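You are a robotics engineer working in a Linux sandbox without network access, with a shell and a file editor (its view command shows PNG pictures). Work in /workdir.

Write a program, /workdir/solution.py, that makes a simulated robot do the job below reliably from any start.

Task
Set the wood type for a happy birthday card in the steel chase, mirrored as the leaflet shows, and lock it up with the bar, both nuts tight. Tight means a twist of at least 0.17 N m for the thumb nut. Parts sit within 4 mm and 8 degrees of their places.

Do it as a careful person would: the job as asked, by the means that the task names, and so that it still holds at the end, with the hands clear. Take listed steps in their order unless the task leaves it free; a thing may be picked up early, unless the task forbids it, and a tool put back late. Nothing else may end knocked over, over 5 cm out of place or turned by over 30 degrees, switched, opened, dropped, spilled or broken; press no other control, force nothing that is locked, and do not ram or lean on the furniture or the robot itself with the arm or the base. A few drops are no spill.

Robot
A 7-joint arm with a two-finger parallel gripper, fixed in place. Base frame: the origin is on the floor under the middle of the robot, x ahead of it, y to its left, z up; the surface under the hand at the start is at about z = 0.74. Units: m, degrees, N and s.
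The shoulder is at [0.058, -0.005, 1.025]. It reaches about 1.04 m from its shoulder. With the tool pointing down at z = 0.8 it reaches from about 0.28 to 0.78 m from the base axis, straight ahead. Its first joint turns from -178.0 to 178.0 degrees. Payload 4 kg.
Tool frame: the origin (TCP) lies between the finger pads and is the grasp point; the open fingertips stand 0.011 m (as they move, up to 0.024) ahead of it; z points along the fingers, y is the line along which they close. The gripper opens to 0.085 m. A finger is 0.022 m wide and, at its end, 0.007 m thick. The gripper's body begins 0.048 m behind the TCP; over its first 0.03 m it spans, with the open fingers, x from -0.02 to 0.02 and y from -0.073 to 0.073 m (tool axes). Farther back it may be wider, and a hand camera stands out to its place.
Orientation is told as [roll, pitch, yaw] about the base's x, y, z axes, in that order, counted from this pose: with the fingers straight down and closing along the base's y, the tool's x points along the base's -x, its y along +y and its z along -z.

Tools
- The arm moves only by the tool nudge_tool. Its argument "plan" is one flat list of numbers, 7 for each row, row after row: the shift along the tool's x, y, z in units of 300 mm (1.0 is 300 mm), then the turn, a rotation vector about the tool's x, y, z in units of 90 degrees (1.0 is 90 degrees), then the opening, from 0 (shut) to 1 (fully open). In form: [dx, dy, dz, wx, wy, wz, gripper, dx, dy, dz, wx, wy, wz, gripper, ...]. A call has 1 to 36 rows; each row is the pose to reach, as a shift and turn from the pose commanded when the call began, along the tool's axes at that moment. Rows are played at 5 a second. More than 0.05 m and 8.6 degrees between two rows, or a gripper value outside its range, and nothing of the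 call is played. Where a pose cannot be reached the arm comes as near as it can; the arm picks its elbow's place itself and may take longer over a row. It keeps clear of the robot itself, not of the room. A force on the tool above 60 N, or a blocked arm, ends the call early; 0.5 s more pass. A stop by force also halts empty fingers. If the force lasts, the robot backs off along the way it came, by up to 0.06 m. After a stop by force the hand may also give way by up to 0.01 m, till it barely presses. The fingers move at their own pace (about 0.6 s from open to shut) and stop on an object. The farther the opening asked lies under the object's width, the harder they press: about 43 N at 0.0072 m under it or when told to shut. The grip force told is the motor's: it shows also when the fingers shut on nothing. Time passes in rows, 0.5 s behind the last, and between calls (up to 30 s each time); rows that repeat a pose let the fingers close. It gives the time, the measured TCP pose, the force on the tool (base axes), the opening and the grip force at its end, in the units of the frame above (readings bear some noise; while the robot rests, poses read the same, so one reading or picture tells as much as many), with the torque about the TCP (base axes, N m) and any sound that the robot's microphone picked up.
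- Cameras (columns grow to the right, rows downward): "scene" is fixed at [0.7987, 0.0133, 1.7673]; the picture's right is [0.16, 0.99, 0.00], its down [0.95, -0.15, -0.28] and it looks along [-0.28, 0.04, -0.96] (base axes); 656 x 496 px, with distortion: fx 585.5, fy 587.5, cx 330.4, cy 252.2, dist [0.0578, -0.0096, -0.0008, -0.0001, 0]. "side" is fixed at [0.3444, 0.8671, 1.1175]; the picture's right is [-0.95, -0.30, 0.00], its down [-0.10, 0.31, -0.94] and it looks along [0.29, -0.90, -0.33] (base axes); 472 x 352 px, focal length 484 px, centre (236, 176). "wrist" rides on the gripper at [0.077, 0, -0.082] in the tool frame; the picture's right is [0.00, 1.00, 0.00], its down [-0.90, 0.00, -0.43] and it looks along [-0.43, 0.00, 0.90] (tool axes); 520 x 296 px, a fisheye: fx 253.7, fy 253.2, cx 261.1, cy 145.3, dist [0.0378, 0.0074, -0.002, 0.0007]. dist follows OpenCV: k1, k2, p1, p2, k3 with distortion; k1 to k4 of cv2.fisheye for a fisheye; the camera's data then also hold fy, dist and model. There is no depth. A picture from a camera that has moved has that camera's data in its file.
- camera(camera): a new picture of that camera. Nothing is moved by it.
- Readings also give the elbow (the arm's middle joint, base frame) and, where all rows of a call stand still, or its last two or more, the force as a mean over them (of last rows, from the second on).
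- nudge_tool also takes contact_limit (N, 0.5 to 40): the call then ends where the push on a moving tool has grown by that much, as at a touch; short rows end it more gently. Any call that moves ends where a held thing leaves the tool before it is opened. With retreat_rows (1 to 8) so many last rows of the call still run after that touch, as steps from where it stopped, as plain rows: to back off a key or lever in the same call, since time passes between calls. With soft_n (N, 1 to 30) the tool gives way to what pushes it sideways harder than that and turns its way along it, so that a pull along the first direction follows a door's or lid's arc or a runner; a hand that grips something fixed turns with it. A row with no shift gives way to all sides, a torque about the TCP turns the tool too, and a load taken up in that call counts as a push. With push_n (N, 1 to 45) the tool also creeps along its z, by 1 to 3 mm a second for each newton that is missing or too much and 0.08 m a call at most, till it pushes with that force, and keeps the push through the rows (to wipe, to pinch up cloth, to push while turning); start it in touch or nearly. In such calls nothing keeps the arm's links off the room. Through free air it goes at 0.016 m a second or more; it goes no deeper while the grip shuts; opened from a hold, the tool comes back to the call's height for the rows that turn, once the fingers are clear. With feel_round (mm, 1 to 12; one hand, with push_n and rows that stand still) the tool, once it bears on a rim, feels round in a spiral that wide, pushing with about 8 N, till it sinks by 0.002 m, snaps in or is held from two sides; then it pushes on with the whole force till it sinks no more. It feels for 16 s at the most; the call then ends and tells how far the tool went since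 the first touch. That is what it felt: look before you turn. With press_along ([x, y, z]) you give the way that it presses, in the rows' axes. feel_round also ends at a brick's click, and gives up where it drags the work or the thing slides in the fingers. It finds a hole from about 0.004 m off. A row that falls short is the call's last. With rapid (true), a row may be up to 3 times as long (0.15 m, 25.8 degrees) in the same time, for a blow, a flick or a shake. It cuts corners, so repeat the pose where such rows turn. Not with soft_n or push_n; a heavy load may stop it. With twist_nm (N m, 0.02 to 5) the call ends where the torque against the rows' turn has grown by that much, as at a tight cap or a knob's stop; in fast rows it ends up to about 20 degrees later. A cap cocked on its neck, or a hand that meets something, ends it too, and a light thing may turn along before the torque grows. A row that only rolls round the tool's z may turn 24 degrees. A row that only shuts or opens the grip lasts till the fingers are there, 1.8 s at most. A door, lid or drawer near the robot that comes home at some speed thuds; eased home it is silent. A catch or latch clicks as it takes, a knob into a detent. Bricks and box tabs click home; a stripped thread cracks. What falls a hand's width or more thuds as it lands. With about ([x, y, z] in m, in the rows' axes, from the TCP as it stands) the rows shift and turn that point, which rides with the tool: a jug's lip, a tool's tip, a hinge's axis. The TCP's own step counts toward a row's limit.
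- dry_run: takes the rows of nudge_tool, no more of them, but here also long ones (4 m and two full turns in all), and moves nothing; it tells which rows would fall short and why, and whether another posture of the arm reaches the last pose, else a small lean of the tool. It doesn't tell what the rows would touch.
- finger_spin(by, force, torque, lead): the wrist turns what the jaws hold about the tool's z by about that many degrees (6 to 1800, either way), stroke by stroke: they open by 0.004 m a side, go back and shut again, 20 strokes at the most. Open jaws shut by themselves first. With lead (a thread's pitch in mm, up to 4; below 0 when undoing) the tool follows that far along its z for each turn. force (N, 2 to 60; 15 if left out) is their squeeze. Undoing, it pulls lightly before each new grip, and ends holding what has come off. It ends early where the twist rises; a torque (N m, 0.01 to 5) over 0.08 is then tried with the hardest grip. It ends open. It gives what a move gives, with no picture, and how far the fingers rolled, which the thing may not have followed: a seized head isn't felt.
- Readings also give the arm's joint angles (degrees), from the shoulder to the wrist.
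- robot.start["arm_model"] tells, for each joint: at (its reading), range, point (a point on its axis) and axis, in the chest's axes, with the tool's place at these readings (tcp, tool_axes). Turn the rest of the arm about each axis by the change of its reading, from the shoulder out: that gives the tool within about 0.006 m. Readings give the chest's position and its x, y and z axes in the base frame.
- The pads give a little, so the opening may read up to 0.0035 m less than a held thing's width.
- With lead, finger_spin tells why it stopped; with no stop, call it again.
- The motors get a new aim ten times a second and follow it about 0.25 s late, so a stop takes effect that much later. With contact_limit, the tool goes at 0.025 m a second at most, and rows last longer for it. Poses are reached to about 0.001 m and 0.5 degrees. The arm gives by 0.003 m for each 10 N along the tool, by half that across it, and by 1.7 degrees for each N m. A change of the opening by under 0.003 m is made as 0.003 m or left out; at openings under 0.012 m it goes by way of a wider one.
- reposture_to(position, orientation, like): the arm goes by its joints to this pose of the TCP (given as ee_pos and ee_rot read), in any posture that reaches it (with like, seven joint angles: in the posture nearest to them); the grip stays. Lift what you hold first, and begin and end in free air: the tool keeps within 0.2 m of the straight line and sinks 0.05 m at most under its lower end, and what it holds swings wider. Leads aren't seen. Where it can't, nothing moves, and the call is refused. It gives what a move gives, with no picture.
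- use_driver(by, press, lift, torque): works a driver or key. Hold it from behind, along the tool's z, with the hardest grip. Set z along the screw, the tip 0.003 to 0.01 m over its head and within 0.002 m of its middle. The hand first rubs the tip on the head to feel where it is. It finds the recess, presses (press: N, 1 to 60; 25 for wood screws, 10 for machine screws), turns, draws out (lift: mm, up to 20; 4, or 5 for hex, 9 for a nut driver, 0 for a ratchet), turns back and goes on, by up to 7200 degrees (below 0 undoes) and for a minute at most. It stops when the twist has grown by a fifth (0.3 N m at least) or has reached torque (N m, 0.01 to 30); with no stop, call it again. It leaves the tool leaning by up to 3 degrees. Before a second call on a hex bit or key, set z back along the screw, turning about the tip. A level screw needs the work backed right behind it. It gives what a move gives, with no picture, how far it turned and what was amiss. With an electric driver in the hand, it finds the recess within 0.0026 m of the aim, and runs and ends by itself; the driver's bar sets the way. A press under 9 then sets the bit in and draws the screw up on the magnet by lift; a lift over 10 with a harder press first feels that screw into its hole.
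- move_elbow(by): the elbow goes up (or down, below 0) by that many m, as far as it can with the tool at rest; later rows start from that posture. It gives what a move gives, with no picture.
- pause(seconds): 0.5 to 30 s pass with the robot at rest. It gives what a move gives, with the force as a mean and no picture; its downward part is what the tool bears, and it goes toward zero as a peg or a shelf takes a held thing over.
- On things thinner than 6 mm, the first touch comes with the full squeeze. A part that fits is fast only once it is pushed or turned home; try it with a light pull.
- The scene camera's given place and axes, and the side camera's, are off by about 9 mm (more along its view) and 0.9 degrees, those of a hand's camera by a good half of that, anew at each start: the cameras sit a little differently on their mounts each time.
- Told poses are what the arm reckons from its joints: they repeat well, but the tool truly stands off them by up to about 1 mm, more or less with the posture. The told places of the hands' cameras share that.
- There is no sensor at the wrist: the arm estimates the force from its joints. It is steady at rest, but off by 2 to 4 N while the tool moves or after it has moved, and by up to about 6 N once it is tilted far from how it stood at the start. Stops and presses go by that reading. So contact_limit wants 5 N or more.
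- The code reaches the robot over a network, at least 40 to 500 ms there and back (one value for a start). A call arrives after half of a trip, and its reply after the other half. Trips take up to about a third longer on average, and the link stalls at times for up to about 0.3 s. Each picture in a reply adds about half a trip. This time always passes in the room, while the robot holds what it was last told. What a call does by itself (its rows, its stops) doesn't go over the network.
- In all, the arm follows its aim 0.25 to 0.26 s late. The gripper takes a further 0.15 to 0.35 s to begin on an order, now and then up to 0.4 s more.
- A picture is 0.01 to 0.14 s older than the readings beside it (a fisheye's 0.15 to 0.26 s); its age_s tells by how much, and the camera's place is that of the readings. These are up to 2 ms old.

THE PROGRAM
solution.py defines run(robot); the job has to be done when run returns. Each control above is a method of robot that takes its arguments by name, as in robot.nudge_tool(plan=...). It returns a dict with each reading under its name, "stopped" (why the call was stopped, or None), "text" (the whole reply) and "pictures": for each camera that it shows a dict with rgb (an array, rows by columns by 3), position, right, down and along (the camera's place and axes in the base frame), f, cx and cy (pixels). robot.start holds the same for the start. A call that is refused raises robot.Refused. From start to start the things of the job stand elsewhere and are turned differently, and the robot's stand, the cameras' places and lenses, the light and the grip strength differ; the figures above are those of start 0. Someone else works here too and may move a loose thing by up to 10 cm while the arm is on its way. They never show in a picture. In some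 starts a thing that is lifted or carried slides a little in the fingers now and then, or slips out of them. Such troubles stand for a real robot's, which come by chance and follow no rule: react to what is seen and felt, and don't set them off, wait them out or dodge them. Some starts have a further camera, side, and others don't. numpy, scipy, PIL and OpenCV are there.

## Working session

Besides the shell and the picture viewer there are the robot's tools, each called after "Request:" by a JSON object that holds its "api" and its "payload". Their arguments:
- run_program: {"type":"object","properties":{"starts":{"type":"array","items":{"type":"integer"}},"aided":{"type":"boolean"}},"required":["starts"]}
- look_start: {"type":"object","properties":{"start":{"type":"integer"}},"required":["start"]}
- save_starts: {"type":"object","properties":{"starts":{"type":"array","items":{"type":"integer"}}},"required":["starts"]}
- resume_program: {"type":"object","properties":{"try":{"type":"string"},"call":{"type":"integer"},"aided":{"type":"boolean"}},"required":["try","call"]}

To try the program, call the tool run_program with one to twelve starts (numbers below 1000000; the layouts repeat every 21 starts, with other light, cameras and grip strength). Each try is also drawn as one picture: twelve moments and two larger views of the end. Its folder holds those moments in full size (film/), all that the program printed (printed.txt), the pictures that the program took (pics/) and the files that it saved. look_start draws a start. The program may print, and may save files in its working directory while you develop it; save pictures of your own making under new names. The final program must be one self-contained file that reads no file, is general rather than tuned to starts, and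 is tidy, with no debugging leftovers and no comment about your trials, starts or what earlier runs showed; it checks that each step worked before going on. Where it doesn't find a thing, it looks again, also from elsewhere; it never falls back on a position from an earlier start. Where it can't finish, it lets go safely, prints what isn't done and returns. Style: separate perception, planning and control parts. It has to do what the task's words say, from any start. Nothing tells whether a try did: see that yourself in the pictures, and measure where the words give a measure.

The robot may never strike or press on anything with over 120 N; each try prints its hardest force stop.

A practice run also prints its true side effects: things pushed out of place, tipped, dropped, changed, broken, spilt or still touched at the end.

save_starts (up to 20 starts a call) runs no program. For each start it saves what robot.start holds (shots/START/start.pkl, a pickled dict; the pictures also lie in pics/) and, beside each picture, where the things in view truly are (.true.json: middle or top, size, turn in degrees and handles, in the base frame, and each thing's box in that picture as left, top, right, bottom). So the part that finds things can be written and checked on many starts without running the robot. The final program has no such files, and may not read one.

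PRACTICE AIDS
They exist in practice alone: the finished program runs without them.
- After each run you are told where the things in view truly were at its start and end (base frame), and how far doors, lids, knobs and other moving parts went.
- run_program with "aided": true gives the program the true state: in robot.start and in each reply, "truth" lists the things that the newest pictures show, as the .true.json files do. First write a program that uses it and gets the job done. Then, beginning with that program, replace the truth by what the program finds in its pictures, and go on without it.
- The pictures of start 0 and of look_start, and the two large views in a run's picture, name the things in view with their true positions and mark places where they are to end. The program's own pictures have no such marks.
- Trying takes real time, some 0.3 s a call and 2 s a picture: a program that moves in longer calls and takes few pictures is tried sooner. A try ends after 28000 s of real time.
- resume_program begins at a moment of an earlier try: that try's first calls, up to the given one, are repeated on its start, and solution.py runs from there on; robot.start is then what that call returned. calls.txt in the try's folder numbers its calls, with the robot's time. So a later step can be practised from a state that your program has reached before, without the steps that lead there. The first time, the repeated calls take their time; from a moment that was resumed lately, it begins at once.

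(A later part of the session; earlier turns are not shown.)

```bash
cd /workdir; cat src/00_head.py src/10_shapes.py src/15_hand.py src/20_view.py
```

```text
"""Sets a HAPPY BIRTHDAY forme in the steel chase and locks it up."""
import contextlib
import functools
import itertools
from collections import Counter
from dataclasses import dataclass

import cv2
import numpy as np
from numpy.lib.stride_tricks import sliding_window_view
from scipy import ndimage
from scipy.optimize import linprog
from scipy.spatial import ConvexHull
from scipy.spatial.transform import Rotation

MM = 1e-3
DEG = np.pi / 180
UP = np.array([0.0, 0.0, 1.0])
TABLE = 0.740


# =============================================================================
# Geometry
# =============================================================================

def wrap(angle):
    return (angle + np.pi) % (2 * np.pi) - np.pi


def turn(rotvec):
    return cv2.Rodrigues(np.asarray(rotvec, float))[0]


def unit(v):
    return v / (np.linalg.norm(v, axis=-1, keepdims=True) + 1e-12)


class Pose:
    """A rigid placement: axes R (as columns) and origin p."""

    def __init__(self, p=(0, 0, 0), R=np.eye(3)):
        self.p, self.R = np.array(p, float), np.array(R, float)

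    @staticmethod
    def flat(p, yaw=0.0):
        return Pose(p, turn(yaw * UP))

    def __matmul__(self, other):
        return Pose(self.apply(other.p), self.R @ other.R)

    def inv(self):
        return Pose(-self.R.T @ self.p, self.R.T)

    def apply(self, points):
        return np.asarray(points, float) @ self.R.T + self.p

    def local(self, points):
        return (np.asarray(points, float) - self.p) @ self.R

    def shifted(self, by):
        return Pose(self.p + by, self.R)

    def moved(self, step):
        """Shifted by step[:3] and turned about its own origin by step[3:], in the outer axes."""
        return Pose(self.p + step[:3], turn(step[3:]) @ self.R)

    def step_to(self, other):
        return np.r_[other.p - self.p, Rotation.from_matrix(other.R @ self.R.T).as_rotvec()]

    @property
    def yaw(self):
        return np.arctan2(self.R[1, 0], self.R[0, 0])

    @property
    def tilt(self):
        return np.arccos(np.clip(abs(self.R[2, 2]), 0, 1))


FINGERS_DOWN = np.diag([-1.0, 1.0, -1.0])


def hand_pose(p, yaw, lean=(0, 0, 0)):
    """Fingers down, turned by yaw and then leaned by a level rotation vector."""
    return Pose(p, turn(lean) @ turn(yaw * UP) @ FINGERS_DOWN)


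def yaw_and_lean(hand):
    axis = np.cross(UP, -hand.R[:, 2])
    lean = unit(axis) * np.arctan2(np.linalg.norm(axis), -hand.R[2, 2])
    return Pose(R=turn(-lean) @ hand.R @ FINGERS_DOWN).yaw, lean


# =============================================================================
# The things of the job (sizes in mm, origin in the middle of the foot)
# =============================================================================

def box(x, y, z):
    """Lower and upper corner from three ranges; a single number is a range about zero."""
    return np.array([(-r, r) if np.isscalar(r) else r for r in (x, y, z)], float).T


def oval(a, b, x=0.0, y=0.0, corners=20):
    t = np.arange(corners) * 2 * np.pi / corners
    return np.c_[x + a * np.cos(t), y + b * np.sin(t)]


def box_distance(points, boxes):
    """Signed distance of each point from the nearest box."""
    out = np.maximum(boxes[:, 0] - points[:, None], points[:, None] - boxes[:, 1])
    return (np.linalg.norm(np.maximum(out, 0), axis=2) + np.minimum(out.max(2), 0)).min(1)


def drawn(outline, height, side=0, face=1):
    """Edges round an outline at that height, which show from above, or with face -1 from below.
    With side +1 or -1 they show only from without or within."""
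    corners = np.c_[outline, np.full(len(outline), height)]
    following = np.roll(corners, -1, 0)
    sense = side * np.sign(np.cross(corners, following)[:, 2].sum())
    return [(a, b, sense * np.cross(unit(b - a), UP), face * UP) for a, b in zip(corners, following)]


class Shape:
    """A rigid body: its solid boxes, and points along the edges that show in a picture.

    `boxes` are solid and show their edges, `fill` is only solid, and `lines` only show.
    `symmetry` counts the turns about z that leave its outline alike. It is sought by its outline at `level`,
    or else at its top. It rests upright (side 0) or turned by one of `tips`, rotation vectors in degrees;
    from some of these sides the hand can only stand it up `by_way_of` another.
    """

    def __init__(self, name, boxes=(), fill=(), lines=(), spacing=4.0, tint=None, symmetry=2, level=None,
                 tips=(), by_way_of=()):
        self.name, self.tint, self.symmetry, self.by_way_of = name, tint, symmetry, dict(by_way_of)
        self.boxes = np.array([*boxes, *fill]) * MM
        self.broad = self.boxes[:len(boxes)]
        self.low, self.high = self.boxes[:, 0].min(0), self.boxes[:, 1].max(0)
        self.corners = np.array([corner for low, high in self.boxes for corner in itertools.product(*zip(low, high))])
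        self.middle = (self.low + self.high) / 2
        self.radius = np.linalg.norm(self.high - self.middle)
        edges = [edge for corners in boxes for edge in self._box_edges(corners, np.array(boxes), spacing)]
        self.box_edge_count = len(edges)
        edges += [(point, unit(b - a), *normals) for a, b, *normals in lines for point in self._along(a, b, spacing)]
        points, self.tangents, self.sides, self.faces = np.reshape(edges, (-1, 4, 3)).transpose(1, 0, 2)
        self.points = points * MM
        self.rests, self.levels = [], []
        for R in [turn(np.multiply(tip, DEG)) for tip in [(0, 0, 0), *tips]]:
            turned = self.corners @ R.T
            self.rests.append(Pose(-np.r_[(R @ self.middle)[:2], turned[:, 2].min()], R))
            self.levels.append(np.ptp(turned[:, 2]))
        if level:
            self.levels[0] = level * MM

    @staticmethod
    def _along(a, b, spacing):
        count = max(1, round(np.linalg.norm(b - a) / spacing))
        return a + (b - a) * ((np.arange(count) + 0.5) / count)[:, None]

    def _box_edges(self, corners, boxes, spacing):
        """The edges of one box, without those that lie flush in a face of the whole body."""
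        for axis in range(3):
            tangent, u, v = np.roll(np.eye(3), -axis, 0)
            for a, b in itertools.product(corners, corners):
                start = a * u + b * v
                points = self._along(start + corners[0] * tangent, start + corners[1] * tangent, spacing)
                solid = sum(box_distance(points + 0.2 * (i * u + j * v), boxes) < 0 for i in (-1, 1) for j in (-1, 1))
                yield from ((point, tangent, 0 * UP, 0 * UP) for point in points[solid % 2 == 1])


@dataclass(eq=False)
class Thing:
    shape: Shape
    pose: Pose

    @property
    def middle(self):
        return self.pose.apply(self.shape.middle)

    @property
    def foot(self):
        """The height of its lowest corner."""
        return self.pose.apply(self.shape.corners)[:, 2].min()

    @property
    def side(self):
        """Which of its shape's rests it is nearest to."""
        return int(np.argmax([rest.R[2] @ self.pose.R[2] for rest in self.shape.rests]))

    @property
    def slant(self):
        """How far it leans from that rest."""
        return np.arccos(np.clip(self.shape.rests[self.side].R[2] @ self.pose.R[2], -1, 1))

    @property
    def heading(self):
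        """How far it is turned about the upright from that rest."""
        return (self.pose @ self.shape.rests[self.side].inv()).yaw

    def relaid(self, shape, rest, turned=0.0):
        """Another thing, or the same one on another side, that lies level in its place."""
        return Thing(shape, Pose.flat([*self.middle[:2], self.foot], self.heading + turned) @ rest)

    def distance(self, points):
        return box_distance(self.pose.local(points), self.shape.boxes)

    def hides(self, points, eye):
        """Which of the points it hides from the eye."""
        start = self.pose.local(points)[:, None]
        way = self.pose.local(eye) - start + 1e-9
        a = (self.shape.boxes[:, 0] + 0.1 * MM - start) / way
        b = (self.shape.boxes[:, 1] - 0.1 * MM - start) / way
        enter, leave = np.minimum(a, b).max(2), np.maximum(a, b).min(2)
        return np.any((leave > np.maximum(enter, 0)) & (enter < 1), 1)

    def edges_toward(self, eye):
        """Its edge points and their directions, as far as it does not hide them itself."""
        shape, count = self.shape, self.shape.box_edge_count
        points, sight = self.pose.apply(shape.points), self.pose.local(eye) - shape.points
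        seen = ((sight * shape.sides).sum(1) >= 0) & ((sight * shape.faces).sum(1) > 0)
        seen[:count] = ~self.hides(points[:count], eye)
        return points[seen], shape.tangents[seen] @ self.pose.R.T


def rounded(*corners):
    """An outline from corners (x, y), or (x, y, radius) where they are round."""
    points = []
    for i, (x, y, *radius) in enumerate(corners):
        corner = np.array([x, y], float)
        if radius:
            a, b = (unit(corners[k % len(corners)][:2] - corner) * radius[0] for k in (i - 1, i + 1))
            points += [corner + a * (1 - np.sin(t)) + b * (1 - np.cos(t)) for t in np.linspace(0, np.pi / 2, 5)]
        else:
            points.append(corner)
    return np.array(points)


def mirrored(*half):
    return rounded(*half, *[(-x, y) for x, y in half[::-1] if x])


def glyph_outlines(w=9.3, h=15.5, s=4.8):
    """The raised faces as seen from above, so in mirror writing: half width, half height, stroke."""
    return {
        "H": [mirrored((w - s, s / 2), (w - s, h), (w, h), (w, -h), (w - s, -h), (w - s, -s / 2))],
        "A": [mirrored((3.5, h), (w, -h), (4.4, -h), (3.3, -9.5)), mirrored((0, 7.3), (2.4, -5.3))],
        "Y": [mirrored((0, 4.5), (4.5, h), (w, h), (s / 2, -1.7), (s / 2, -h))],
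        "T": [mirrored((w, h), (w, h - s), (s / 2, h - s), (s / 2, -h))],
        "I": [mirrored((2.8, h), (2.8, -h))],
        "L": [rounded((w, h), (w, -h), (-w, -h), (-w, s - h), (w - s, s - h), (w - s, h))],
        "E": [rounded((w, h), (w, -h), (-w, -h), (-w, s - h), (w - s, s - h), (w - s, -s / 2), (-6.4, -s / 2),
                      (-6.4, s / 2), (w - s, s / 2), (w - s, h - s), (-w, h - s), (-w, h))],
        "D": [rounded((w, h), (w, -h), (-w, -h, 8), (-w, h, 8)),
              rounded((w - s, h - s), (w - s, s - h), (s - w, s - h, 3.2), (s - w, h - s, 3.2))],
        "P": [rounded((w, h), (w, -h), (w - s, -h), (w - s, -4), (-w, -4, 8), (-w, h, 8)),
              rounded((w - s, h - s), (w - s, 0.8), (s - w, 0.8, 3.2), (s - w, h - s, 3.2))],
        "R": [rounded((w, h), (w, -h), (w - s, -h), (w - s, -2.7), (0, -2.7), (-4.3, -h), (-w, -h), (-4.7, -1.9),
                      (-8, 0.6), (-w, 5), (-w, h, 8)),
              rounded((w - s, h - s), (w - s, 2.1), (s - w, 2.1, 3.2), (s - w, h - s, 3.2))],
        "B": [rounded((w, h), (w, -h), (-w, -h, 7), (-w, -3.5), (-8.4, -0.5), (-6.3, 1.6), (-7.8, 3.8), (-8.2, 6),
                      (-8.2, h, 7)),
              rounded((w - s, h - s), (w - s, 3.4), (-3.4, 3.4, 2.5), (-3.4, h - s, 2.5)),
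              rounded((w - s, -1.4), (w - s, s - h), (s - w, s - h, 2.5), (s - w, -1.4, 2.5))],
        "*": [oval(3, 3, corners=8)]
             + [oval(4.1, 2.4, 8, corners=10) @ turn(k * 45 * DEG * UP)[:2, :2] for k in range(8)],
    }


class Block(Shape):
    """A piece of wood type."""

    LENGTH, BODY, RELIEF, HEIGHT = 34.0, 20.3, 22.0, 23.3

    def __init__(self, name, outlines):
        self.width = {"I": 13.0, "*": 28.0}.get(name, 21.5)
        self.outlines, self.reversible = outlines, name in "HI*"
        relief = box(*np.vstack(outlines).max(0), (self.BODY, self.HEIGHT))
        silhouette = []
        for i, outline in enumerate(outlines):
            inked = -1 if i and name != "*" else 1
            silhouette += drawn(outline, self.BODY, inked) + drawn(outline, self.HEIGHT, -inked)
        super().__init__(name, [box(self.width / 2, self.LENGTH / 2, (0, self.BODY))], [relief], silhouette,
                         spacing=2.5, tint="wood", by_way_of={5: 1},
                         tips=[(0, 90, 0), (0, -90, 0), (90, 0, 0), (-90, 0, 0), (0, 180, 0)])


def holes(x, radius, height):
    return drawn(oval(radius, radius, x, corners=12), height) + drawn(oval(radius, radius, -x, corners=12), height)


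def nut_lines(height, face):
    """What shows of a nut from one face: its rim, its hole, and the near half of the other face's rim."""
    return (drawn(oval(11.8, 11.8, corners=32), height, 0, face) + drawn(oval(3, 3), height, 0, face)
            + drawn(oval(11.9, 11.9), 10 - height, 1, face))


BLOCKS = {name: Block(name, outlines) for name, outlines in glyph_outlines().items()}
PLATE_TOP, WALL_X, PIN_X, PIN_Y, STUD_X, STUD_Y = 6.0, 83.0, 55.0, 7.0, 119.0, -48.0
CHASE = Shape("chase", [box(134.5, 64.5, (0, 6)), box(96.7, (51.2, 64.5), (6, 15.5)),
                        box((83.1, 96.7), (-35.6, 51.2), (6, 15.5)), box((-96.7, -83.1), (-35.6, 51.2), (6, 15.5))],
              fill=[box(3, 3, (6, top)) + [side * x, y, 0] for side in (1, -1)
                    for x, y, top in [(PIN_X, PIN_Y, 16), (STUD_X, STUD_Y, 22)]],
              spacing=5, tint="grey", symmetry=1, level=10)
SPACER = Shape("spacer", [box(82, 9, (0, 15))], lines=holes(PIN_X, 3.4, 15), tint="red",
               tips=[(90, 0, 0), (0, 90, 0)], by_way_of={1: 2})
BAR = Shape("bar", [box(132, 10.9, (0, 6.8)), box(19.4, 4.8, (6.8, 20.5))], lines=holes(STUD_X, 3.45, 6.8),
            tint="grey", level=7, tips=[(90, 0, 0), (-90, 0, 0), (114, 0, 0), (-114, 0, 0)], by_way_of={3: 1, 4: 2})
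BARRED_CHASE = Shape("chase with bar", [*CHASE.broad / MM, *(BAR.broad / MM + [0, STUD_Y, PLATE_TOP])], spacing=5)
NUT_WIDTH = 0.024
NUT = Shape("nut", fill=[box(x, y, (0, 10)) for x, y in [(11.8, 1), (10.8, 4.5), (8.2, 8.2), (4.5, 10.8), (1, 11.8)]],
            lines=nut_lines(10, 1) + nut_lines(0, -1), tint="brass", symmetry=32, tips=[(90, 0, 0)])
BLANKS = {block.width: Shape("blank", block.broad / MM, spacing=5) for block in BLOCKS.values()}
BODIES = {NUT: NUT, **{block: BLANKS[block.width] for block in BLOCKS.values()}}
TRAY = Shape("tray", [box(92.4, 99.8, (0, 5)), box(92.4, (95.2, 99.8), (5, 11)), box(92.4, (-99.8, -95.2), (5, 11)),
                      box((87.8, 92.4), 95.2, (5, 11)), box((-92.4, -87.8), 95.2, (5, 11))], spacing=10, tint="wood")
BOARD = Shape("board", [box(135, 47.3, (0, 6)), box((30, 40), 47.3, (6, 14)), box((-40, -30), 47.3, (6, 14))],
              spacing=8, tint="wood", level=8)
LEAFLET = Shape("leaflet", fill=[box(215, (0, 310), (-60, 0))], lines=drawn(mirrored((215, 0), (215, 310)), 0),
                spacing=12)
LEAFLET.rests = [Pose([0, 0, 8 * MM], turn([60 * DEG, 0, 0]))]


# =============================================================================
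# The hand and the arm
# =============================================================================

MAX_OPENING = 0.085
CAMERA_IN_HAND = Pose([0.077, 0, -0.08165], turn([0, -25.48 * DEG, 0]) @ turn(90 * DEG * UP))


def fingertip(opening):
    """How far the fingertips stand ahead of the TCP."""
    return np.sqrt(0.0567 ** 2 - (opening / 2 - 0.0055) ** 2) - 0.032


def finger_boxes(opening):
    """Pads, their backing and the links of both fingers, in mm."""
    gap, tip = opening / 2 / MM, fingertip(opening) / MM
    one = [box(11, (gap, gap + 7), (tip - 38, tip)),
           box(11, (gap + 7, gap + 13), (tip - 38, tip - 8)),
           box(14, (gap + 2, gap + 22), (tip - 50, tip - 28)),
           box(20, (max(gap - 14, 0), gap + 31), (-60, tip - 44))]
    return one + [np.sort(corners * [1, -1, 1], 0) for corners in one]


PALM_BOXES = [box(20, 73, (-78, -48)), box(38, 64, (-145, -78))]
WRIST_BOXES = [box((38, 100), 22, (-125, -70)), box(55, 55, (-350, -145))]


# =============================================================================
# Perception: the hand's camera
# =============================================================================

class Camera:
    """What all pictures share: how the camera truly sits on its mount, and its colour balance."""

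    def __init__(self):
        self.mount = Pose()
        self.gain = np.ones(3, np.float32)


class View:
    """One picture of the hand's fisheye camera, with the things that ride on the hand."""

    def __init__(self, picture, hand, camera, riders=()):
        self.camera, self.riders, self.hand = camera, list(riders), hand
        self.rgb = picture["rgb"].astype(np.float32)
        self.focal = np.array([picture["f"], picture["fy"]])
        self.centre = np.array([picture["cx"], picture["cy"]])
        self.bend = np.r_[picture["dist"][::-1], 1]
        u, _, vt = np.linalg.svd(np.stack([picture[axis] for axis in ("right", "down", "along")], 1))
        self.told = Pose(hand.p + u @ vt @ CAMERA_IN_HAND.R.T @ CAMERA_IN_HAND.p, u @ vt)

    @property
    def eye(self):
        return self.told @ self.camera.mount

    def project(self, points):
        q = self.eye.local(points)
        off_axis = np.hypot(q[..., 0], q[..., 1]) + 1e-12
        angle = np.minimum(np.arctan2(off_axis, q[..., 2]), 1.6)
        return q[..., :2] * (angle * np.polyval(self.bend, angle ** 2) / off_axis)[..., None] * self.focal + self.centre

    def sample(self, pixels):
        """Balanced colours at an array of pixel places."""
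        grid = pixels.reshape(len(pixels), -1, 2).astype(np.float32)
        colours = cv2.remap(self.rgb, grid, None, cv2.INTER_CUBIC, borderMode=cv2.BORDER_REPLICATE)
        return colours.reshape(*pixels.shape[:-1], 3) * self.camera.gain

    def shows(self, points, things=()):
        """Which points are in the picture, and hidden neither by the hand nor by the things."""
        pixels = self.project(points)
        seen = np.all((pixels > 4) & (pixels < np.array(self.rgb.shape[1::-1]) - 5), 1)
        for thing in [*self.riders, *things]:
            seen[seen] = ~thing.hides(points[seen], self.eye.p)
        return seen

    def find_edges(self, points, tangents, span):
        """The strongest edge within `span` pixels across each edge point: normal, offset, contrast."""
        pixels = self.project(points)
        along = unit(self.project(points + 0.1 * MM * tangents) - pixels)
        across = along[:, ::-1] * [-1, 1]
        steps = np.arange(-span - 1, span + 1.01, 0.5)
        strips = self.sample(pixels[:, None, None] + np.array([-1, 0, 1])[:, None, None] * along[:, None, None]
                             + steps[:, None] * across[:, None, None])
        slope = np.linalg.norm((strips[:, :, 2:] - strips[:, :, :-2]).mean(1), axis=2)
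        skew = np.linalg.norm(strips[:, 2, 2:-2] - strips[:, 0, 2:-2], axis=2) / 2
        before, here, after, steps = slope[:, :-2], slope[:, 1:-1], slope[:, 2:], steps[2:-2]
        contrast = np.where((here >= before) & (here >= after), np.maximum(here - skew, 0), 0)
        best = np.arange(len(points)), np.argmax(np.sqrt(contrast) * (1 - 0.5 * (steps / span) ** 2), 1)
        curve = np.minimum(before[best] - 2 * here[best] + after[best], -1e-6)
        return across, steps[best[1]] + np.clip((before[best] - after[best]) / (4 * curve), -0.5, 0.5), contrast[best]


# =============================================================================
# Perception: fitting a shape's edges to pictures
# =============================================================================

def near(thing, things, margin=0.03):
    return [other for other in things if other is not thing
            and np.linalg.norm(other.middle - thing.middle) < other.shape.radius + thing.shape.radius + margin]


def match_edges(thing, view, scene, span):
    """For the thing's visible edge points: where they are, the offset of the picture's edge in pixels,
    how that offset changes as the point moves, and how clear the edge is (0 to 1)."""
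    points, tangents = thing.edges_toward(view.eye.p)
    seen = view.shows(points, scene)
    points, tangents = points[seen], tangents[seen]
    if not len(points):
        return points, np.zeros(0), points, np.zeros(0)
    across, offset, contrast = view.find_edges(points, tangents, span)
    pixels = view.project(points + np.r_[np.zeros((1, 3)), 0.1 * MM * np.eye(3)][:, None])
    gradient = ((pixels[1:] - pixels[0]) * across).sum(2).T / (0.1 * MM)
    return points, offset, gradient, contrast ** 2 / (contrast ** 2 + 10 ** 2)


def robust_solve(J, offset, weight, stiffness, drift, scale):
    """The step that best explains the offsets, outliers aside, against a spring back along `drift`."""
    step = np.zeros(J.shape[1])
    for width in scale * np.array([4, 3, 2, 1.5, 1, 1, 1]):
        w = weight / (1 + ((offset - J @ step) / width) ** 2) / 0.7 ** 2
        step = np.linalg.solve((J.T * w) @ J + stiffness, (J.T * w) @ offset - stiffness @ drift)
    return step


def fit(thing, views, scene, spread, spans=(5, 3, 2, 1.5), axes=np.eye(3), camera=None):
    """The thing moved so that its edges lie on those in the pictures.

    `spread` tells how far it may be from where it is given: shifts (mm) and turns (degrees) along `axes`.
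    Each picture may be off by a little. With `camera`, its seat on the mount is fitted too.
    """
    scene, start = near(thing, scene), thing.pose
    frame, units = np.kron(np.eye(2), axes), np.repeat([MM, DEG], 3)
    stiffness = np.eye(12 + 3 * len(views)) / (0.15 * MM) ** 2
    stiffness[:6, :6] = frame @ np.diag((units * spread) ** -2) @ frame.T
    stiffness[6:12, 6:12] = np.diag((units * np.repeat([5, 1], 3)) ** -2)
    for span in spans:
        rows = []
        for i, view in enumerate(views):
            points, offset, gradient, clarity = match_edges(thing, view, scene, span)
            J = np.zeros((len(points), len(stiffness)))
            J[:, :6] = np.c_[gradient, np.cross(points - thing.pose.p, gradient)]
            J[:, 12 + 3 * i:15 + 3 * i] = gradient
            if camera:
                J[:, 6:12] = -np.c_[gradient @ view.told.R, np.cross(points - view.eye.p, gradient) @ view.told.R]
            rows.append((J, offset, clarity))
        drift = np.r_[start.step_to(thing.pose), np.zeros(len(stiffness) - 6)]
        step = robust_solve(*map(np.concatenate, zip(*rows)), stiffness, drift, max(0.35, span / 5))
        thing = Thing(thing.shape, thing.pose.moved(step[:6]))
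        if camera:
            camera.mount = camera.mount.moved(step[6:12])
    return thing


def support(thing, views, scene, own=False):
    """The share of the thing's visible edges that the pictures bear out; low if little of it is in sight.
    With `own`, edges do not count where the scene has one of its own in the same place of the picture."""
    scene, hits = near(thing, scene), []
    for view in views:
        points, offset, gradient, clarity = match_edges(thing, view, scene, 2)
        counted = ~is_borrowed(points, gradient, view, scene) if own and scene else ...
        hits += list((clarity * np.exp(-(offset / 1.2) ** 4))[counted])
    return np.sum(hits) / max(len(hits), 0.1 * len(thing.shape.points))


def is_borrowed(points, gradients, view, scene):
    """Which edge points are seen along an edge of the scene."""
    known, tangents = np.hstack([other.edges_toward(view.eye.p) for other in scene])
    sights, known_sights = unit(points - view.eye.p), unit(known - view.eye.p)
    close = sights @ known_sights.T > np.cos(0.04)
    seen = close.any(0)
    seen[seen] = view.shows(known[seen], scene)
    normals = unit(np.cross(known_sights[seen], tangents[seen])).T
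    return np.any(close[:, seen] & (abs(sights @ normals) < 0.013) & (abs(unit(gradients) @ normals) > 0.94), 1)
```

```bash
cd /workdir; cat src/30_find.py
```

```text
# =============================================================================
# Perception: searching pictures for things
# =============================================================================

TABLE_COLOUR = np.array([180, 110, 62], np.float32)


def balance(views):
    """The colour gains that give the table top its usual colour."""
    colours = np.vstack([view.rgb[:170:3, ::3].reshape(-1, 3) for view in views]).astype(np.float32)
    brown = (colours[:, 0] > 1.25 * colours[:, 1]) & (colours[:, 0] > 40)
    return TABLE_COLOUR / np.median(colours[brown], 0)


def ramp(x, zero, one):
    return np.clip((x - zero) / (one - zero), 0, 1)


def warmth(colours):
    return (colours[..., 0] - colours[..., 2]) / (colours[..., 0] + 20)


def tint_of(colours, name):
    """How much each colour is that of a material, 0 to 1."""
    r, g, b = np.moveaxis(colours, -1, 0)
    warm, yellow = warmth(colours), (2 * g - r - b) / (r + g + 20)
    if name == "grey":
        return ramp(warm, 0.36, 0.24) * ramp(abs(yellow - 0.02), 0.14, 0.08)
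    if name == "paper":
        return tint_of(colours, "grey") * ramp(g, 100, 140)
    if name == "wood":
        return ramp(warm, 0.1, 0.25) * ramp(yellow, -0.05, -0.01)
    if name == "golden":
        return ramp(warm, 0.5, 0.62) * ramp(yellow, -0.03, 0.02)
    if name == "brass":
        return np.maximum(tint_of(colours, "golden"), ramp(g, 190, 230))
    if name == "red":
        return ramp(yellow, -0.13, -0.2)
    return ramp(warm, 0.3, 0.15) * ramp(yellow, 0.12, 0.2)


def edge_directions(colours):
    """For each pixel a complex number: its angle is twice that of the edge's normal, its size 0 to 1."""
    dy, dx = np.gradient(colours, axis=(0, 1))
    edges = ((dx + 1j * dy) ** 2).sum(2)
    return edges / (abs(edges) + 12 ** 2)


class Patch:
    """A grid over a part of the table; its columns run along x, its rows along y."""

    def __init__(self, centre, half, cell):
        counts = np.ceil(np.broadcast_to(half, 2) / cell)
        self.cell = cell
        self.places = np.stack(np.meshgrid(*(c + cell * np.arange(-n, n + 1) for c, n in zip(centre, counts))), -1)

    def at(self, level):
        return np.dstack([self.places, np.full(self.places.shape[:2], level)])

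    def rectify(self, view, level, scene):
        """The picture laid on this level, and a weight: 0 out of sight, most where seen from straight above."""
        points = self.at(level)
        coarse = points[::3, ::3]
        seen = view.shows(coarse.reshape(-1, 3), scene).reshape(coarse.shape[:2])
        seen = ndimage.minimum_filter(seen, 3).repeat(3, 0).repeat(3, 1)[:points.shape[0], :points.shape[1]]
        return view.sample(view.project(points)), seen * unit(view.eye.p - points)[..., 2] ** 8

    def merge(self, views, level, scene, features):
        """The weighted mean, over all views, of maps made from their colours."""
        total, weights = 0, 1e-3
        for view in views:
            colours, weight = self.rectify(view, level, scene)
            total, weights = total + features(colours) * weight[..., None], weights + weight
        return (total / weights[..., None]).astype(np.float32)

    def outlines(self, views, level, tint, scene):
        """Maps of the edges' directions (cosine and sine of twice their angle) and of a tint."""
        def features(colours):
            edges = edge_directions(colours)
            return np.dstack([edges.real, edges.imag, tint_of(colours, tint)])

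        return cv2.GaussianBlur(self.merge(views, level, scene, features), None, 0.7)

    def peaks(self, score, count, apart):
        """Indices of the highest cells that lie that far apart."""
        tops = np.argwhere(score >= ndimage.maximum_filter(score, int(2 * apart / self.cell) | 1))
        return [tuple(top) for top in tops[np.argsort(-score[tuple(tops.T)])[:count]]]


def correlate(image, kernel):
    half = len(kernel) // 2
    return cv2.matchTemplate(cv2.copyMakeBorder(image, *[half] * 4, cv2.BORDER_CONSTANT), kernel, cv2.TM_CCORR)


@functools.lru_cache(2000)
def stencil(shape, side, yaw, cell):
    """What a shape that rests on that side looks like on the maps of Patch.outlines."""
    thing = Thing(shape, Pose.flat((0, 0, 0), yaw) @ shape.rests[side])
    points, tangents = thing.pose.apply(shape.points), shape.tangents @ thing.pose.R.T
    level = (abs(points[:, 2] - shape.levels[side]) < 9 * MM) & (abs(tangents[:, 2]) < 0.5)
    points, tangents = points[level], tangents[level]
    grid = Patch((0, 0), np.linalg.norm(points[:, :2], axis=1).max() + 6 * cell, cell).at(4 * MM)
    kernel = np.zeros(grid.shape, np.float32)
    columns, rows = np.round(points[:, :2] / cell).astype(int).T + len(kernel) // 2
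    direction = -(tangents[:, 0] + 1j * tangents[:, 1]) ** 2
    np.add.at(kernel, (rows, columns), np.c_[direction.real, direction.imag, 0 * rows] / len(points))
    inside = (thing.distance(grid.reshape(-1, 3)) < 0).reshape(grid.shape[:2])
    around = ndimage.binary_dilation(inside, iterations=5) & ~ndimage.binary_dilation(inside)
    kernel[..., 2] = 0.5 * (inside / inside.sum() - around / around.sum())
    return kernel


def scan_outline(shape, side, floor, views, patch, scene, count):
    """Likely places, as (score, thing), of a shape that rests on that side and that floor."""
    maps = patch.outlines(views, floor + shape.levels[side], shape.tint, scene)
    yaws = np.arange(0, 2 * np.pi / (2 if side else shape.symmetry), 2 * patch.cell / shape.radius)
    score, yaw = best_of((correlate(maps, stencil(shape, side, yaw, patch.cell)), yaw) for yaw in yaws)
    return [(score[top], Thing(shape, Pose.flat([*patch.places[top], floor], yaw[top]) @ shape.rests[side]))
            for top in patch.peaks(score, count, shape.radius / 3)]


ATTITUDES = [turn([0, 0, yaw * DEG]) @ turn([0, pitch * DEG, 0]) @ turn([roll * DEG, 0, 0])
             for yaw in range(0, 360, 15) for pitch in range(0, 91, 15)
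             for roll in np.linspace(-90, 90, 2 * round(6 * np.cos(pitch * DEG)) or 1, endpoint=False)]


def scan_attitudes(shape, places, views, count):
    """The likeliest poses of a small box or disc that has its middle at one of the places, turned any way."""
    centre, scores = places.mean(0), np.zeros((len(ATTITUDES), len(places)), np.float32)
    things = [Thing(shape, Pose(centre - R @ shape.middle, R)) for R in ATTITUDES]
    for view in views:
        sight = view.eye.p - centre
        across = unit(np.cross(view.eye.R[:, 1], sight))
        screen = Pose(centre, np.c_[across, np.cross(unit(sight), across), unit(sight)])
        edges = edge_directions(view.sample(view.project(screen.apply(Patch((0, 0), 0.0695, MM).at(0)))))
        windows = sliding_window_view(ndimage.gaussian_filter(edges, 1.8)[::2, ::2], (41, 41))
        q = screen.local(places)
        shifts = np.clip(np.round(q[:, 1::-1] / (1 - q[:, 2:] / np.linalg.norm(sight)) / (2 * MM)) + 20, 0, 40)
        for score, thing in zip(scores, things):
            points, tangents = thing.edges_toward(view.eye.p)
            columns, rows = np.round(screen.local(points)[:, :2] / (2 * MM)).astype(int).T + 15
            directions = -(tangents @ screen.R[:, :2] @ [1, -1j]) ** 2
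            match = np.tensordot(directions / abs(directions).sum(), windows[rows, columns], 1).real
            score += match[tuple(shifts.astype(int).T)]
    return [Thing(shape, things[i].pose.shifted(places[scores[i].argmax()] - centre))
            for i in np.argsort(-scores.max(1))[:count]]


def best_of(scored):
    """Cell by cell, the highest of several maps, and the label that came with it."""
    best, labels = -np.inf, 0
    for score, label in scored:
        best, labels = np.maximum(best, score), np.where(score > best, label, labels)
    return best, labels


def find_leaflet(views, table):
    """The leaflet, placed so that the pictures show most paper on its face and least just around it."""
    scales, middle = np.array([0.5, 0.85, 0.97, 1.03, 1.15]), LEAFLET.points.mean(0)
    probes = middle + scales[:, None, None] * (LEAFLET.points[::6] - middle)
    papers = [cv2.blur(tint_of(view.rgb * view.camera.gain, "paper"), (5, 5)) - 0.4 for view in views]

    def pose_at(x, y, yaw):
        return Pose.flat((x, y, table), yaw) @ LEAFLET.rests[0]

    def best_near(starts, step, reach):
        offsets = np.array(list(itertools.product(range(-reach, reach + 1), repeat=3))) * [step, step, step * 8]
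        places = (starts[:, None] + offsets).reshape(-1, 3)
        poses = [pose_at(*place) for place in places]
        points, scores = np.array([pose.apply(probes) for pose in poses]), 0
        for view, paper in zip(views, papers):
            grid = view.project(points).reshape(len(places), -1, 2).astype(np.float32)
            rings = cv2.remap(paper, grid, None, cv2.INTER_LINEAR).reshape(points.shape[:3]).sum(2)
            scores += (rings @ np.sign(1 - scales)) * [pose.local(view.eye.p)[2] > 0 for pose in poses]
        return places[np.argsort(-scores)[:12]]

    places = best_near(best_near(best_near(np.array([[0.65, 0, 0]]), 0.04, 10), 0.012, 2), 0.004, 2)
    leaflet = Thing(LEAFLET, pose_at(*places[0]))
    return fit(leaflet, views_of(leaflet, views), [], (10, 10, 1, 0.5, 0.5, 3), (12, 8, 5, 3, 2))


def bareness(colours):
    """High on bare wood and on the mat, and low on the inked faces, also where they shine."""
    r, g, b = np.moveaxis(colours, -1, 0)
    return 1.3 * r - b + 2.5 * np.maximum(g - r, 0)


@functools.lru_cache(2000)
def glyph_pattern(block, yaw, cell):
    """The block's top as a window, and in it bare wood against ink, with mean 0 and length 1."""
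    half, fine = int(0.024 / cell), 5
    size = (2 * half + 1) * fine

    def painted(outlines):
        corners = [(outline @ turn(-yaw * UP)[:2, :2] * MM / cell * fine + (size - 1) / 2) * 16 for outline in outlines]
        image = np.zeros((size, size), np.float32)
        cv2.fillPoly(image, [outline.round().astype(np.int32) for outline in corners], 1, shift=4)
        return cv2.resize(image, (2 * half + 1,) * 2, interpolation=cv2.INTER_AREA)

    x, y = block.width / 2 + 0.7, block.LENGTH / 2 + 0.7
    window = (painted([mirrored((x, y), (x, -y))]) > 0.5).astype(np.float32)
    ink = cv2.GaussianBlur(painted(block.outlines), None, 0.8 * MM / cell)
    pattern = window * (ink[window > 0].mean() - ink)
    return window, pattern / np.linalg.norm(pattern)


def scan_glyphs(level, views, patch, scene):
    """For each place where an inked face may lie at that level, the likeliest few blocks."""
    maps = patch.merge(views, level, scene, lambda colours: bareness(colours)[..., None] - 150)[..., 0]

    @functools.lru_cache(40)
    def contrast(width, step):
        window, _ = glyph_pattern(next(b for b in BLOCKS.values() if b.width == width), step * 10 * DEG, patch.cell)
        variance = correlate(maps ** 2, window) - correlate(maps, window) ** 2 / window.sum()
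        return np.sqrt(np.maximum(variance, 0) + 12 ** 2 * window.sum())

    found = [(block, *best_of((correlate(maps, glyph_pattern(block, step * 10 * DEG, patch.cell)[1])
                               / contrast(block.width, step % 18), step * 10 * DEG)
                              for step in range(18 if block.reversible else 36))) for block in BLOCKS.values()]
    score = np.max([scores for _, scores, _ in found], 0)
    places = []
    for row, column in patch.peaks(score, 60, 0.008):
        if score[row, column] < 0.42:
            break
        around = np.s_[max(row - 5, 0):row + 6, max(column - 5, 0):column + 6]
        guesses = []
        for block, scores, yaws in sorted(found, key=lambda entry: -entry[1][around].max())[:4]:
            top = np.unravel_index(scores[around].argmax(), scores[around].shape)
            foot = [*patch.places[around][top], level - Block.RELIEF * MM]
            guesses.append(Thing(block, Pose.flat(foot, yaws[around][top])))
        places.append(guesses + [Thing(daisy.shape, daisy.pose @ Pose.flat((0, 0, 0), petals * 45 * DEG))
                                 for daisy in guesses if daisy.shape.name == "*" for petals in (1, 2, 3)])
    return places


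def face_points(block):
    window, _ = glyph_pattern(block.shape, 0.0, MM)
    return block.pose.apply(Patch((0, 0), (len(window) // 2 - 0.5) * MM, MM).at(Block.RELIEF * MM)[window > 0])


def likeness(thing, views, scene):
    """How well the pictures show the block's inked face where it should be; None if they do not see it."""
    window, pattern = glyph_pattern(thing.shape, 0.0, MM)
    face = face_points(thing)
    scores, weights = [], []
    for view in views:
        facing = unit(view.eye.p - thing.middle) @ thing.pose.R[:, 2]
        seen = view.shows(face, near(thing, scene))
        if facing > 0.3 and seen.mean() > 0.75:
            colours, expected = view.sample(view.project(face[seen])), pattern[window > 0][seen]
            expected = (expected - expected.mean()) / expected.std()
            # Ink differs from wood in one way in plain light, in another in shadow, and in a third in glare.
            cues = bareness(colours) / 8, 25 * warmth(colours), np.minimum(colours @ [-1, 2, -1], 30) / 4
            scores.append(max(np.mean(expected * cue) / np.hypot(cue.std(), 1) for cue in cues))
            weights.append(cues[0].std() * (facing / np.linalg.norm(view.eye.p - thing.middle)) ** 3)
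    return np.average(scores, weights=weights) if scores else None
```

```bash
cd /workdir; cat src/35_bench.py
```

```text
# =============================================================================
# Perception: what stands where
# =============================================================================

RESTING = (4, 4, 0.1, 0.1, 0.1, 10)
LEANING = (4, 4, 5, 6, 6, 10)
TUMBLING = (4, 4, 4, 10, 10, 10)
SLIDING = (3, 3, 0.1, 0.03, 0.03, 2)
ON_STUD = (0.4, 0.4, 3, 1, 1, 0.1)
NARROW, MIDDLING, BROAD, WIDE = (3, 2, 1.5), (4, 2.5, 1.5), (7, 4, 2.5, 1.5), (12, 8, 5, 3, 2, 1.5)
WAYS = np.array([(1, 0, 0), (-1, 0, 0), (0, 1, 0), (0, -1, 0)])
FIXTURES = (LEAFLET, CHASE, TRAY, BOARD)
LONG_PARTS = (BAR, SPACER)


def ranked(scored):
    """Pairs of a score and a thing, the highest score first."""
    return sorted(scored, key=lambda entry: -entry[0])


def best(scored):
    return ranked(scored)[0]


class Bench:
    """The things on the table, as they were last seen. Those in `fast` are held in the chase and move only with it."""

    def __init__(self, table=TABLE):
        self.table = table
        self.things, self.fast = [], []
        self.mat = np.zeros((0, 3))

    def all(self, *shapes):
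        return [thing for thing in self.things if thing.shape in shapes]

    @property
    def chase(self):
        return self.all(CHASE)[0]

    def extent(self):
        """The middle and half the size of the part of the table where the work lies."""
        places = np.array([thing.pose.p[:2] for thing in self.all(CHASE, TRAY, BOARD)])
        return (places.min(0) + places.max(0)) / 2, np.ptp(places, axis=0) / 2 + 0.17

    def beyond_work(self, points):
        """How far points lie outside the area that the chase, the trays, the board and the mat span."""
        corners = np.vstack([self.mat, *(t.pose.apply(t.shape.corners) for t in self.all(CHASE, TRAY, BOARD))])
        sides = ConvexHull(corners[:, :2]).equations
        return (points[:, :2] @ sides[:, :2].T + sides[:, 2]).max(1)

    def floor(self, places):
        """The height of the table, or of the trays, board, chase and level bar on it, at these places."""
        heights = np.full(len(places), self.table)
        for thing in self.all(CHASE, TRAY, BOARD) + [bar for bar in self.all(BAR) if bar.pose.tilt < 10 * DEG]:
            q, (low, high) = thing.pose.local(places)[:, None, :2], thing.shape.broad.transpose(1, 0, 2)
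            over = np.all((q > low[:, :2]) & (q < high[:, :2]), 2)
            heights = np.maximum(heights, np.where(over, thing.pose.p[2] + high[:, 2], 0).max(1))
        return heights

    def restings(self, guess):
        """The ways in which a level thing about there would come to rest; on a step it leans, on the type it stays."""
        if guess.shape in FIXTURES:
            return [guess]
        if guess.foot > self.table + 0.02:
            return [guess] if self.is_borne(guess) else []
        corners = guess.pose.apply(guess.shape.corners)
        top = np.r_[guess.middle[:2], corners[:, 2].max()]
        foot = np.unique(np.round(guess.pose.apply(guess.shape.points) - top, 4) * [1, 1, 0], axis=0)
        foot = np.vstack([foot, foot / 2])
        floors = [self.floor(top + shift + foot) for shift in [0, *(4 * MM * WAYS)]]
        leaning = [linprog(UP, -(foot + UP), -heights, bounds=[(-0.7, 0.7), (-0.7, 0.7), (None, None)]).x
                   if np.ptp(heights) else heights[0] * UP for heights in floors]
        planes = []
        for plane in [*leaning, floors[0].max() * UP]:
            if all(abs((foot + UP) @ (plane - other)).max() > 1.5 * MM for other in planes):
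                planes.append(plane)
        things = []
        for a, b, height in planes:
            lean = unit(np.array([b, -a, 0])) * np.arctan(np.hypot(a, b))
            origin = np.r_[top[:2], height + np.ptp(corners[:, 2])]
            things.append(Thing(guess.shape, Pose(origin, turn(lean)) @ guess.pose.shifted(-top)))
        return things

    def forget(self, thing):
        self.things = [other for other in self.things if other is not thing]

    def is_laid_out(self, thing):
        """Whether it lies upright on the board, as the spacer and the bar do before the work begins."""
        return thing.side == 0 and any(board.distance(thing.pose.p[None])[0] < 0.01 for board in self.all(BOARD))

    def is_free(self, thing):
        """Whether no known thing takes up its room. What seems to lie on the leaflet is only printed there."""
        inner = thing.pose.apply(thing.shape.middle + 0.55 * (thing.shape.points[::3] - thing.shape.middle))
        return all(np.mean(other.distance(inner) < 8 * MM * (other.shape is LEAFLET)) < 0.15
                   for other in near(thing, self.things, 0))

    def is_borne(self, thing):
        """Whether it touches the table or something on that, rather than hanging in the air."""
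        points = thing.pose.apply(thing.shape.points)
        return thing.foot > self.table - 3 * MM and (
            thing.foot < self.table + 7 * MM or self.in_chase(thing)
            or any(other.distance(points).min() < 5 * MM for other in near(thing, self.things)))

    def settle(self, guesses, views, instead_of=None, spans=(5, 3, 2, 1.5)):
        """The best fit near some guesses, with its evidence: as it rests, unless the pictures plainly say otherwise."""
        if not guesses:
            return 0.0, None
        scene = [thing for thing in self.things if thing is not instead_of]
        fits = [fit(guess, views, scene, LEANING if guess.slant > DEG and len(views) > 1 else RESTING, spans)
                for guess in guesses]
        score, thing = best((evidence(thing, views, scene) - min(0.2 * thing.slant, 0.06), thing) for thing in fits)
        if len(views) > 1 and score < 0.62 and thing.shape not in FIXTURES:
            free = fit(thing, views, scene, LEANING, spans)
            if evidence(free, views, scene) > score + 0.12:
                return evidence(free, views, scene), free
        return score, thing

    def discover(self, shape, views, patch, count=1, floor=0.0):
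        """Adds up to `count` things of a shape that show plainly about that high up, and returns the doubtful ones."""
        found = []
        sure = 0.55 if shape in FIXTURES else 1.4
        for side in range(len(shape.rests)):
            for outline, score, thing in self._sightings(shape, side, views, patch, floor, count + 4, 0.3):
                mistakable = not self.is_laid_out(thing) if shape in LONG_PARTS else side > 0
                found.append((min(outline + score, sure) if mistakable else outline + score, thing))
        return self._adopt(found, count, sure, likely=0.95)

    def _sightings(self, shape, side, views, patch, floor, count, least):
        """Where a shape may rest on that side: how well the outline matches, the evidence, and the fitted thing."""
        for outline, guess in scan_outline(shape, side, self.table + floor, views, patch, self.all(LEAFLET), count):
            restings = [thing for thing in self.restings(guess) if self.is_free(thing)] if outline > least else []
            if restings:
                close = views_of(guess, views)
                score, thing = self.settle(restings, close)
                if has_its_colour(thing, close, self.things):
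                    yield outline, score, thing

    def discover_type(self, views, patch, floor):
        """Adds the blocks whose inked faces show plainly, and returns the doubtful ones."""
        found = []
        for guesses in scan_glyphs(self.table + floor + Block.RELIEF * MM, views, patch, self.all(LEAFLET)):
            close = views_of(guesses[0], views)
            if self.is_free(guesses[0]) and is_inked_wood(guesses[0], close):
                restings = [thing for guess in guesses for thing in self.restings(guess)]
                found.append(self.settle(restings, close, spans=(3, 2, 1.5)))
        return self._adopt(found, len(found), sure=0.7 if floor < 0.02 else 1, likely=0.55)

    def suspects(self, shape, views, patch, floor):
        """The places that look like this block lying on a side, the likeliest first."""
        found = [(outline / 2 + support(thing, views_of(thing, views), self.things, own=True), thing)
                 for side in (1, 3, 5)
                 for outline, _, thing in self._sightings(shape, side, views, patch, floor, 40, 0.33)]
        places = []
        for score, thing in ranked(found):
            if score > 0.58 and all(np.linalg.norm(thing.middle - other.middle) > 0.02 for other in places):
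                places.append(thing)
        return places

    def identify(self, suspect, shapes, views):
        """Adds the part of one of these shapes that lies about there, if pictures from all round show one."""
        found = self._lying(suspect, views) if suspect.shape in LONG_PARTS else self._tumbled(suspect, shapes, views)
        self._adopt([found], 1, sure={BAR: 0.48, SPACER: 0.55}.get(suspect.shape, 0.46))

    def _lying(self, suspect, views):
        """The best fit of a long part about there, on any of its sides, with its evidence."""
        def best_among(guesses):
            return self.settle([thing for guess in guesses for thing in self.restings(guess)], views, spans=MIDDLING)

        shape = suspect.shape
        found = best_among(suspect.relaid(shape, rest, k * 90 * DEG) for rest in shape.rests for k in range(4))
        along = nudged(found[1] or suspect, np.outer(range(-12, 13, 4), WAYS[0]))
        return best([found, best_among(shifted.relaid(shape, rest) for rest in shape.rests for shifted in along)])

    def _tumbled(self, suspect, shapes, views):
        """The best fit of a nut or of type about there, however it has come to lie, with its evidence."""
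        scene, patch = self.things, Patch(suspect.middle[:2], 0.018, 2 * MM)
        places = np.vstack([patch.at(self.table + z * MM).reshape(-1, 3) for z in range(5, 48, 2)])
        places = places[np.min([thing.distance(places) for thing in scene], 0) > 4 * MM]
        bodies = [fit(guess, views, scene, TUMBLING) for body in {BODIES[shape] for shape in shapes}
                  for guess in scan_attitudes(body, places, views, 30)]
        bodies = [body for body in bodies if self.is_borne(body) and self.is_free(body)]
        if not bodies:
            return 0.0, None
        score, body = best((support(body, views, scene, own=True), body) for body in bodies)
        fits = [fit(guess, views, scene, TUMBLING, NARROW) for shape in shapes for guess in fillings(body, shape)]
        part = best((evidence(thing, views, scene, by_letter=False), thing) for thing in fits)[1]
        return score * has_its_colour(part, views, scene), part

    def discover_mat(self, views):
        """Notes places well within the open part of the cutting mat."""
        patch = Patch((0.6, 0), (0.3, 0.6), 0.005)
        green = patch.merge(views, self.table, self.all(LEAFLET), lambda colours: tint_of(colours, "mat")[..., None])
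        inner = ndimage.distance_transform_edt(cv2.blur(green, (3, 3)) > 0.5) * patch.cell > 0.03
        places = patch.at(self.table)[::3, ::3][inner[::3, ::3]]
        self.mat = places[np.linalg.norm(places - self.chase.pose.p, axis=1) < 0.3]

    def follow_chase(self, views):
        """Refits the chase, and moves what lies in it along. False if it is not seen about where it was.

        The bar's edges run close to the plate's, so the two are first sought together and cannot be mixed up.
        """
        seat = self.chase.pose.apply(np.array([0, STUD_Y, PLATE_TOP]) * MM)
        bars = [bar for bar in self.all(BAR) if np.linalg.norm(bar.pose.p - seat) < 3 * MM]
        scene = [thing for thing in near(self.chase, self.things) if thing not in bars]

        def fitted(pose, spans):
            seen = fit(Thing(BARRED_CHASE if bars else CHASE, pose), views, scene, SLIDING, spans)
            return support(seen, views, scene), seen

        score, seen = best([fitted(self.chase.pose, spans) for spans in (NARROW, WIDE)])
        shifted = [fitted(seen.pose @ Pose(shift * MM), NARROW) for shift in [*3 * WAYS, *6 * WAYS[2:]]]
        score, seen = best([(score + 0.02, seen), *shifted])
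        if score < (0.33 if bars else 0.4):
            return False
        self.move_chase(seen.pose)
        self.move_chase(fit(self.chase, views, self.things, SLIDING, (2, 1.5)).pose)
        return True

    def move_chase(self, pose):
        for thing in filter(self.in_chase, self.things):
            thing.pose = pose @ self.chase.pose.inv() @ thing.pose
        self.chase.pose = pose

    def over_chase(self, place):
        return np.all(abs(self.chase.pose.local(place)[:2]) < CHASE.high[:2])

    def in_chase(self, thing):
        return thing.shape not in FIXTURES and self.over_chase(thing.middle)

    def confirm(self, thing, views):
        """Refits a known thing; False if the pictures do not show it about where it was."""
        views = views_of(thing, views)
        fits = [self.settle([thing], views, thing, spans) for spans in ((2, 1.5), (5, 3, 2, 1.5))]
        if max(score for score, _ in fits) < 0.7 or thing.shape in LONG_PARTS:
            fits.append(self.settle(nudged(thing, [*3 * WAYS, *6 * WAYS[:2]]), views, thing, MIDDLING))
        score, seen = best(fits)
        if thing.side and thing.shape in BODIES:  # its edges are faint, so only those that tell are counted
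            score = support(seen, views, [other for other in self.things if other is not thing], own=True) + 0.1
        if score > (0.55 if isinstance(thing.shape, Block) and thing.side == 0 else 0.45):
            thing.pose = seen.pose
            return True
        return False

    def reread(self, block, view):
        """Whether a close look bears out a block's letter and which way round it stands; corrects them if not."""
        turns = np.arange(0, 360, 45 if block.shape.name == "*" else 180) * DEG
        rivals = [Thing(shape, block.pose @ Pose.flat((0, 0, 0), angle)) for shape in BLOCKS.values()
                  if shape.width == block.shape.width for angle in turns[:len(turns) // (1 + shape.reversible)]]
        score, rival = self.settle(rivals, [view], block, (2, 1.5))
        if score < evidence(block, [view], self.things) + 0.05:
            return True
        block.shape, block.pose = rival.shape, rival.pose
        return False

    def gauge(self, nut, seat, view):
        """Refits a nut on a stud; False if it is not seen there."""
        fits = [fit(Thing(NUT, seat.shifted(z * MM * UP)), [view], [], ON_STUD, NARROW) for z in (0, 2, 4, 6)]
        score, seen = best((support(thing, [view], []), thing) for thing in fits)
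        nut.pose = seen.pose
        return score > 0.45

    def review(self, views, centre, radius):
        """Refits the parts about a place, and drops those that should be in plain sight there and are not."""
        for thing in [t for t in self.things if t.shape not in FIXTURES and t not in self.fast]:
            if np.linalg.norm((thing.middle - centre)[:2]) < radius + thing.shape.radius:
                clear = [view for view in views_of(thing, views) if in_plain_sight(thing, view, self.things)]
                if clear and not self.confirm(thing, clear):
                    self.forget(thing)

    def _adopt(self, found, count, sure, likely=np.inf):
        """Adds the best of the scored things, as far as they are sure; returns those that are only likely."""
        most = len(self.things) + count
        for score, thing in ranked(found):
            if score > sure and len(self.things) < most and self.is_free(thing):
                self.things.append(thing)
        return [thing for score, thing in ranked(found) if likely < score <= sure]


def nudged(thing, shifts):
    """The thing at places nearby, given in mm along and across it."""
    return [Thing(thing.shape, thing.pose.shifted(turn(thing.heading * UP) @ shift * MM)) for shift in shifts]


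def fillings(body, shape):
    """The ways in which a part may lie in that plain body's place; a nut's is the one nearest to its rests."""
    if shape is NUT:
        z = body.pose.R[:, 2] * np.sign(body.pose.R[2, 2])
        x = unit(np.cross(UP, z))
        axes = [np.c_[x, np.cross(z, x), z]]
    else:
        axes = [body.pose.R @ turn([0, quarters * 90 * DEG, 0]) @ turn(halves * np.pi * UP)
                for quarters in range(4) for halves in range(2)]
    return [Thing(shape, Pose(body.middle - R @ [0, 0, body.shape.middle[2]], R)) for R in axes]


def views_of(thing, views, count=4):
    """The few views that show the thing best."""
    points = thing.pose.apply(thing.shape.points[::4])
    sights = [view.eye.p - thing.middle for view in views]
    worth = np.array([view.shows(points).mean() * sight[2] / (sight @ sight) for view, sight in zip(views, sights)])
    return [views[i] for i in np.argsort(-worth)[:count] if worth[i] >= 0.3 * worth.max()]


def evidence(thing, views, scene, by_letter=True):
    """How well the pictures bear the thing out: 0.6 to 0.9 where it is there. Upright type counts by its letter."""
    edges = support(thing, views, scene)
    face = likeness(thing, views, scene) if isinstance(thing.shape, Block) else None
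    if face is None:
        return edges
    return (edges + 2 * face) / 3 if thing.side == 0 and by_letter else edges + 0.15 * (face - 0.3)


def in_plain_sight(thing, view, scene):
    points = thing.edges_toward(view.eye.p)[0]
    return unit(view.eye.p - thing.middle)[2] > 0.65 and view.shows(points, near(thing, scene)).mean() > 0.6


def is_inked_wood(block, views):
    """Whether there is wood about the block's face, and no wood's colour where its ink should be."""
    window, pattern = glyph_pattern(block.shape, 0.0, MM)
    colours = np.mean([view.sample(view.project(face_points(block))) for view in views], 0)
    inked = pattern[window > 0] < 0.7 * pattern.min()
    return (tint_of(colours[pattern[window > 0] > 0], "wood").mean() > 0.3
            and bareness(colours[inked]).mean() < 0.8 * bareness(colours[~inked]).mean())


def has_its_colour(thing, views, scene):
    """Whether the bar, a nut or type looks like its material. Much else has outlines like theirs."""
    if thing.shape is BAR:
        points = thing.pose.apply(np.linspace([-125, 0, 3.4], [125, 0, 3.4], 40) * MM)
        colours = np.vstack([view.sample(view.project(points))[view.shows(points)] for view in views])
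        return np.sum(tint_of(colours, "grey") * ramp(colours[:, 1], 200, 150)) > 0.75 * len(colours)
    if thing.shape in BODIES:
        body = BODIES[thing.shape]
        points, tint = thing.pose.apply(0.7 * body.points + 0.3 * body.middle), "golden" if body is NUT else "wood"
        shares = [np.mean(tint_of(view.sample(view.project(points)), tint) * view.shows(points, near(thing, scene)))
                  for view in views]
        return max(shares) > (0.35 if body is NUT else 0.55)
    return True


def find_in_hand(load, view):
    """The load as the picture shows it in the hand, where it may have slid; None if it is not seen."""
    fits = []
    for slid, swung, spans in [(0, 0, NARROW), (0, 0, BROAD), (3, 0, MIDDLING), (6, 0, MIDDLING),
                               (0, 10, BROAD), (0, -10, BROAD)]:
        guess = Thing(load.shape, view.hand @ load.pose.moved(np.array([0, 0, slid * MM, 0, swung * DEG, 0])))
        seen = fit(guess, [view], [], (0.7, 0.7, 0.7, 0.5, 1, 1), spans, view.hand.R)
        thing = Thing(load.shape, view.hand.inv() @ seen.pose)
        moved, swing = np.linalg.norm(thing.middle - load.middle) / MM, abs(load.pose.step_to(thing.pose)[4]) / DEG
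        shown = max(evidence(seen, [view], []), support(seen, [view], []) - 0.2)
        fits.append((shown - 0.025 * moved - 0.008 * swing, thing))
    score, thing = best(fits)
    return thing if score > 0.3 else None
```

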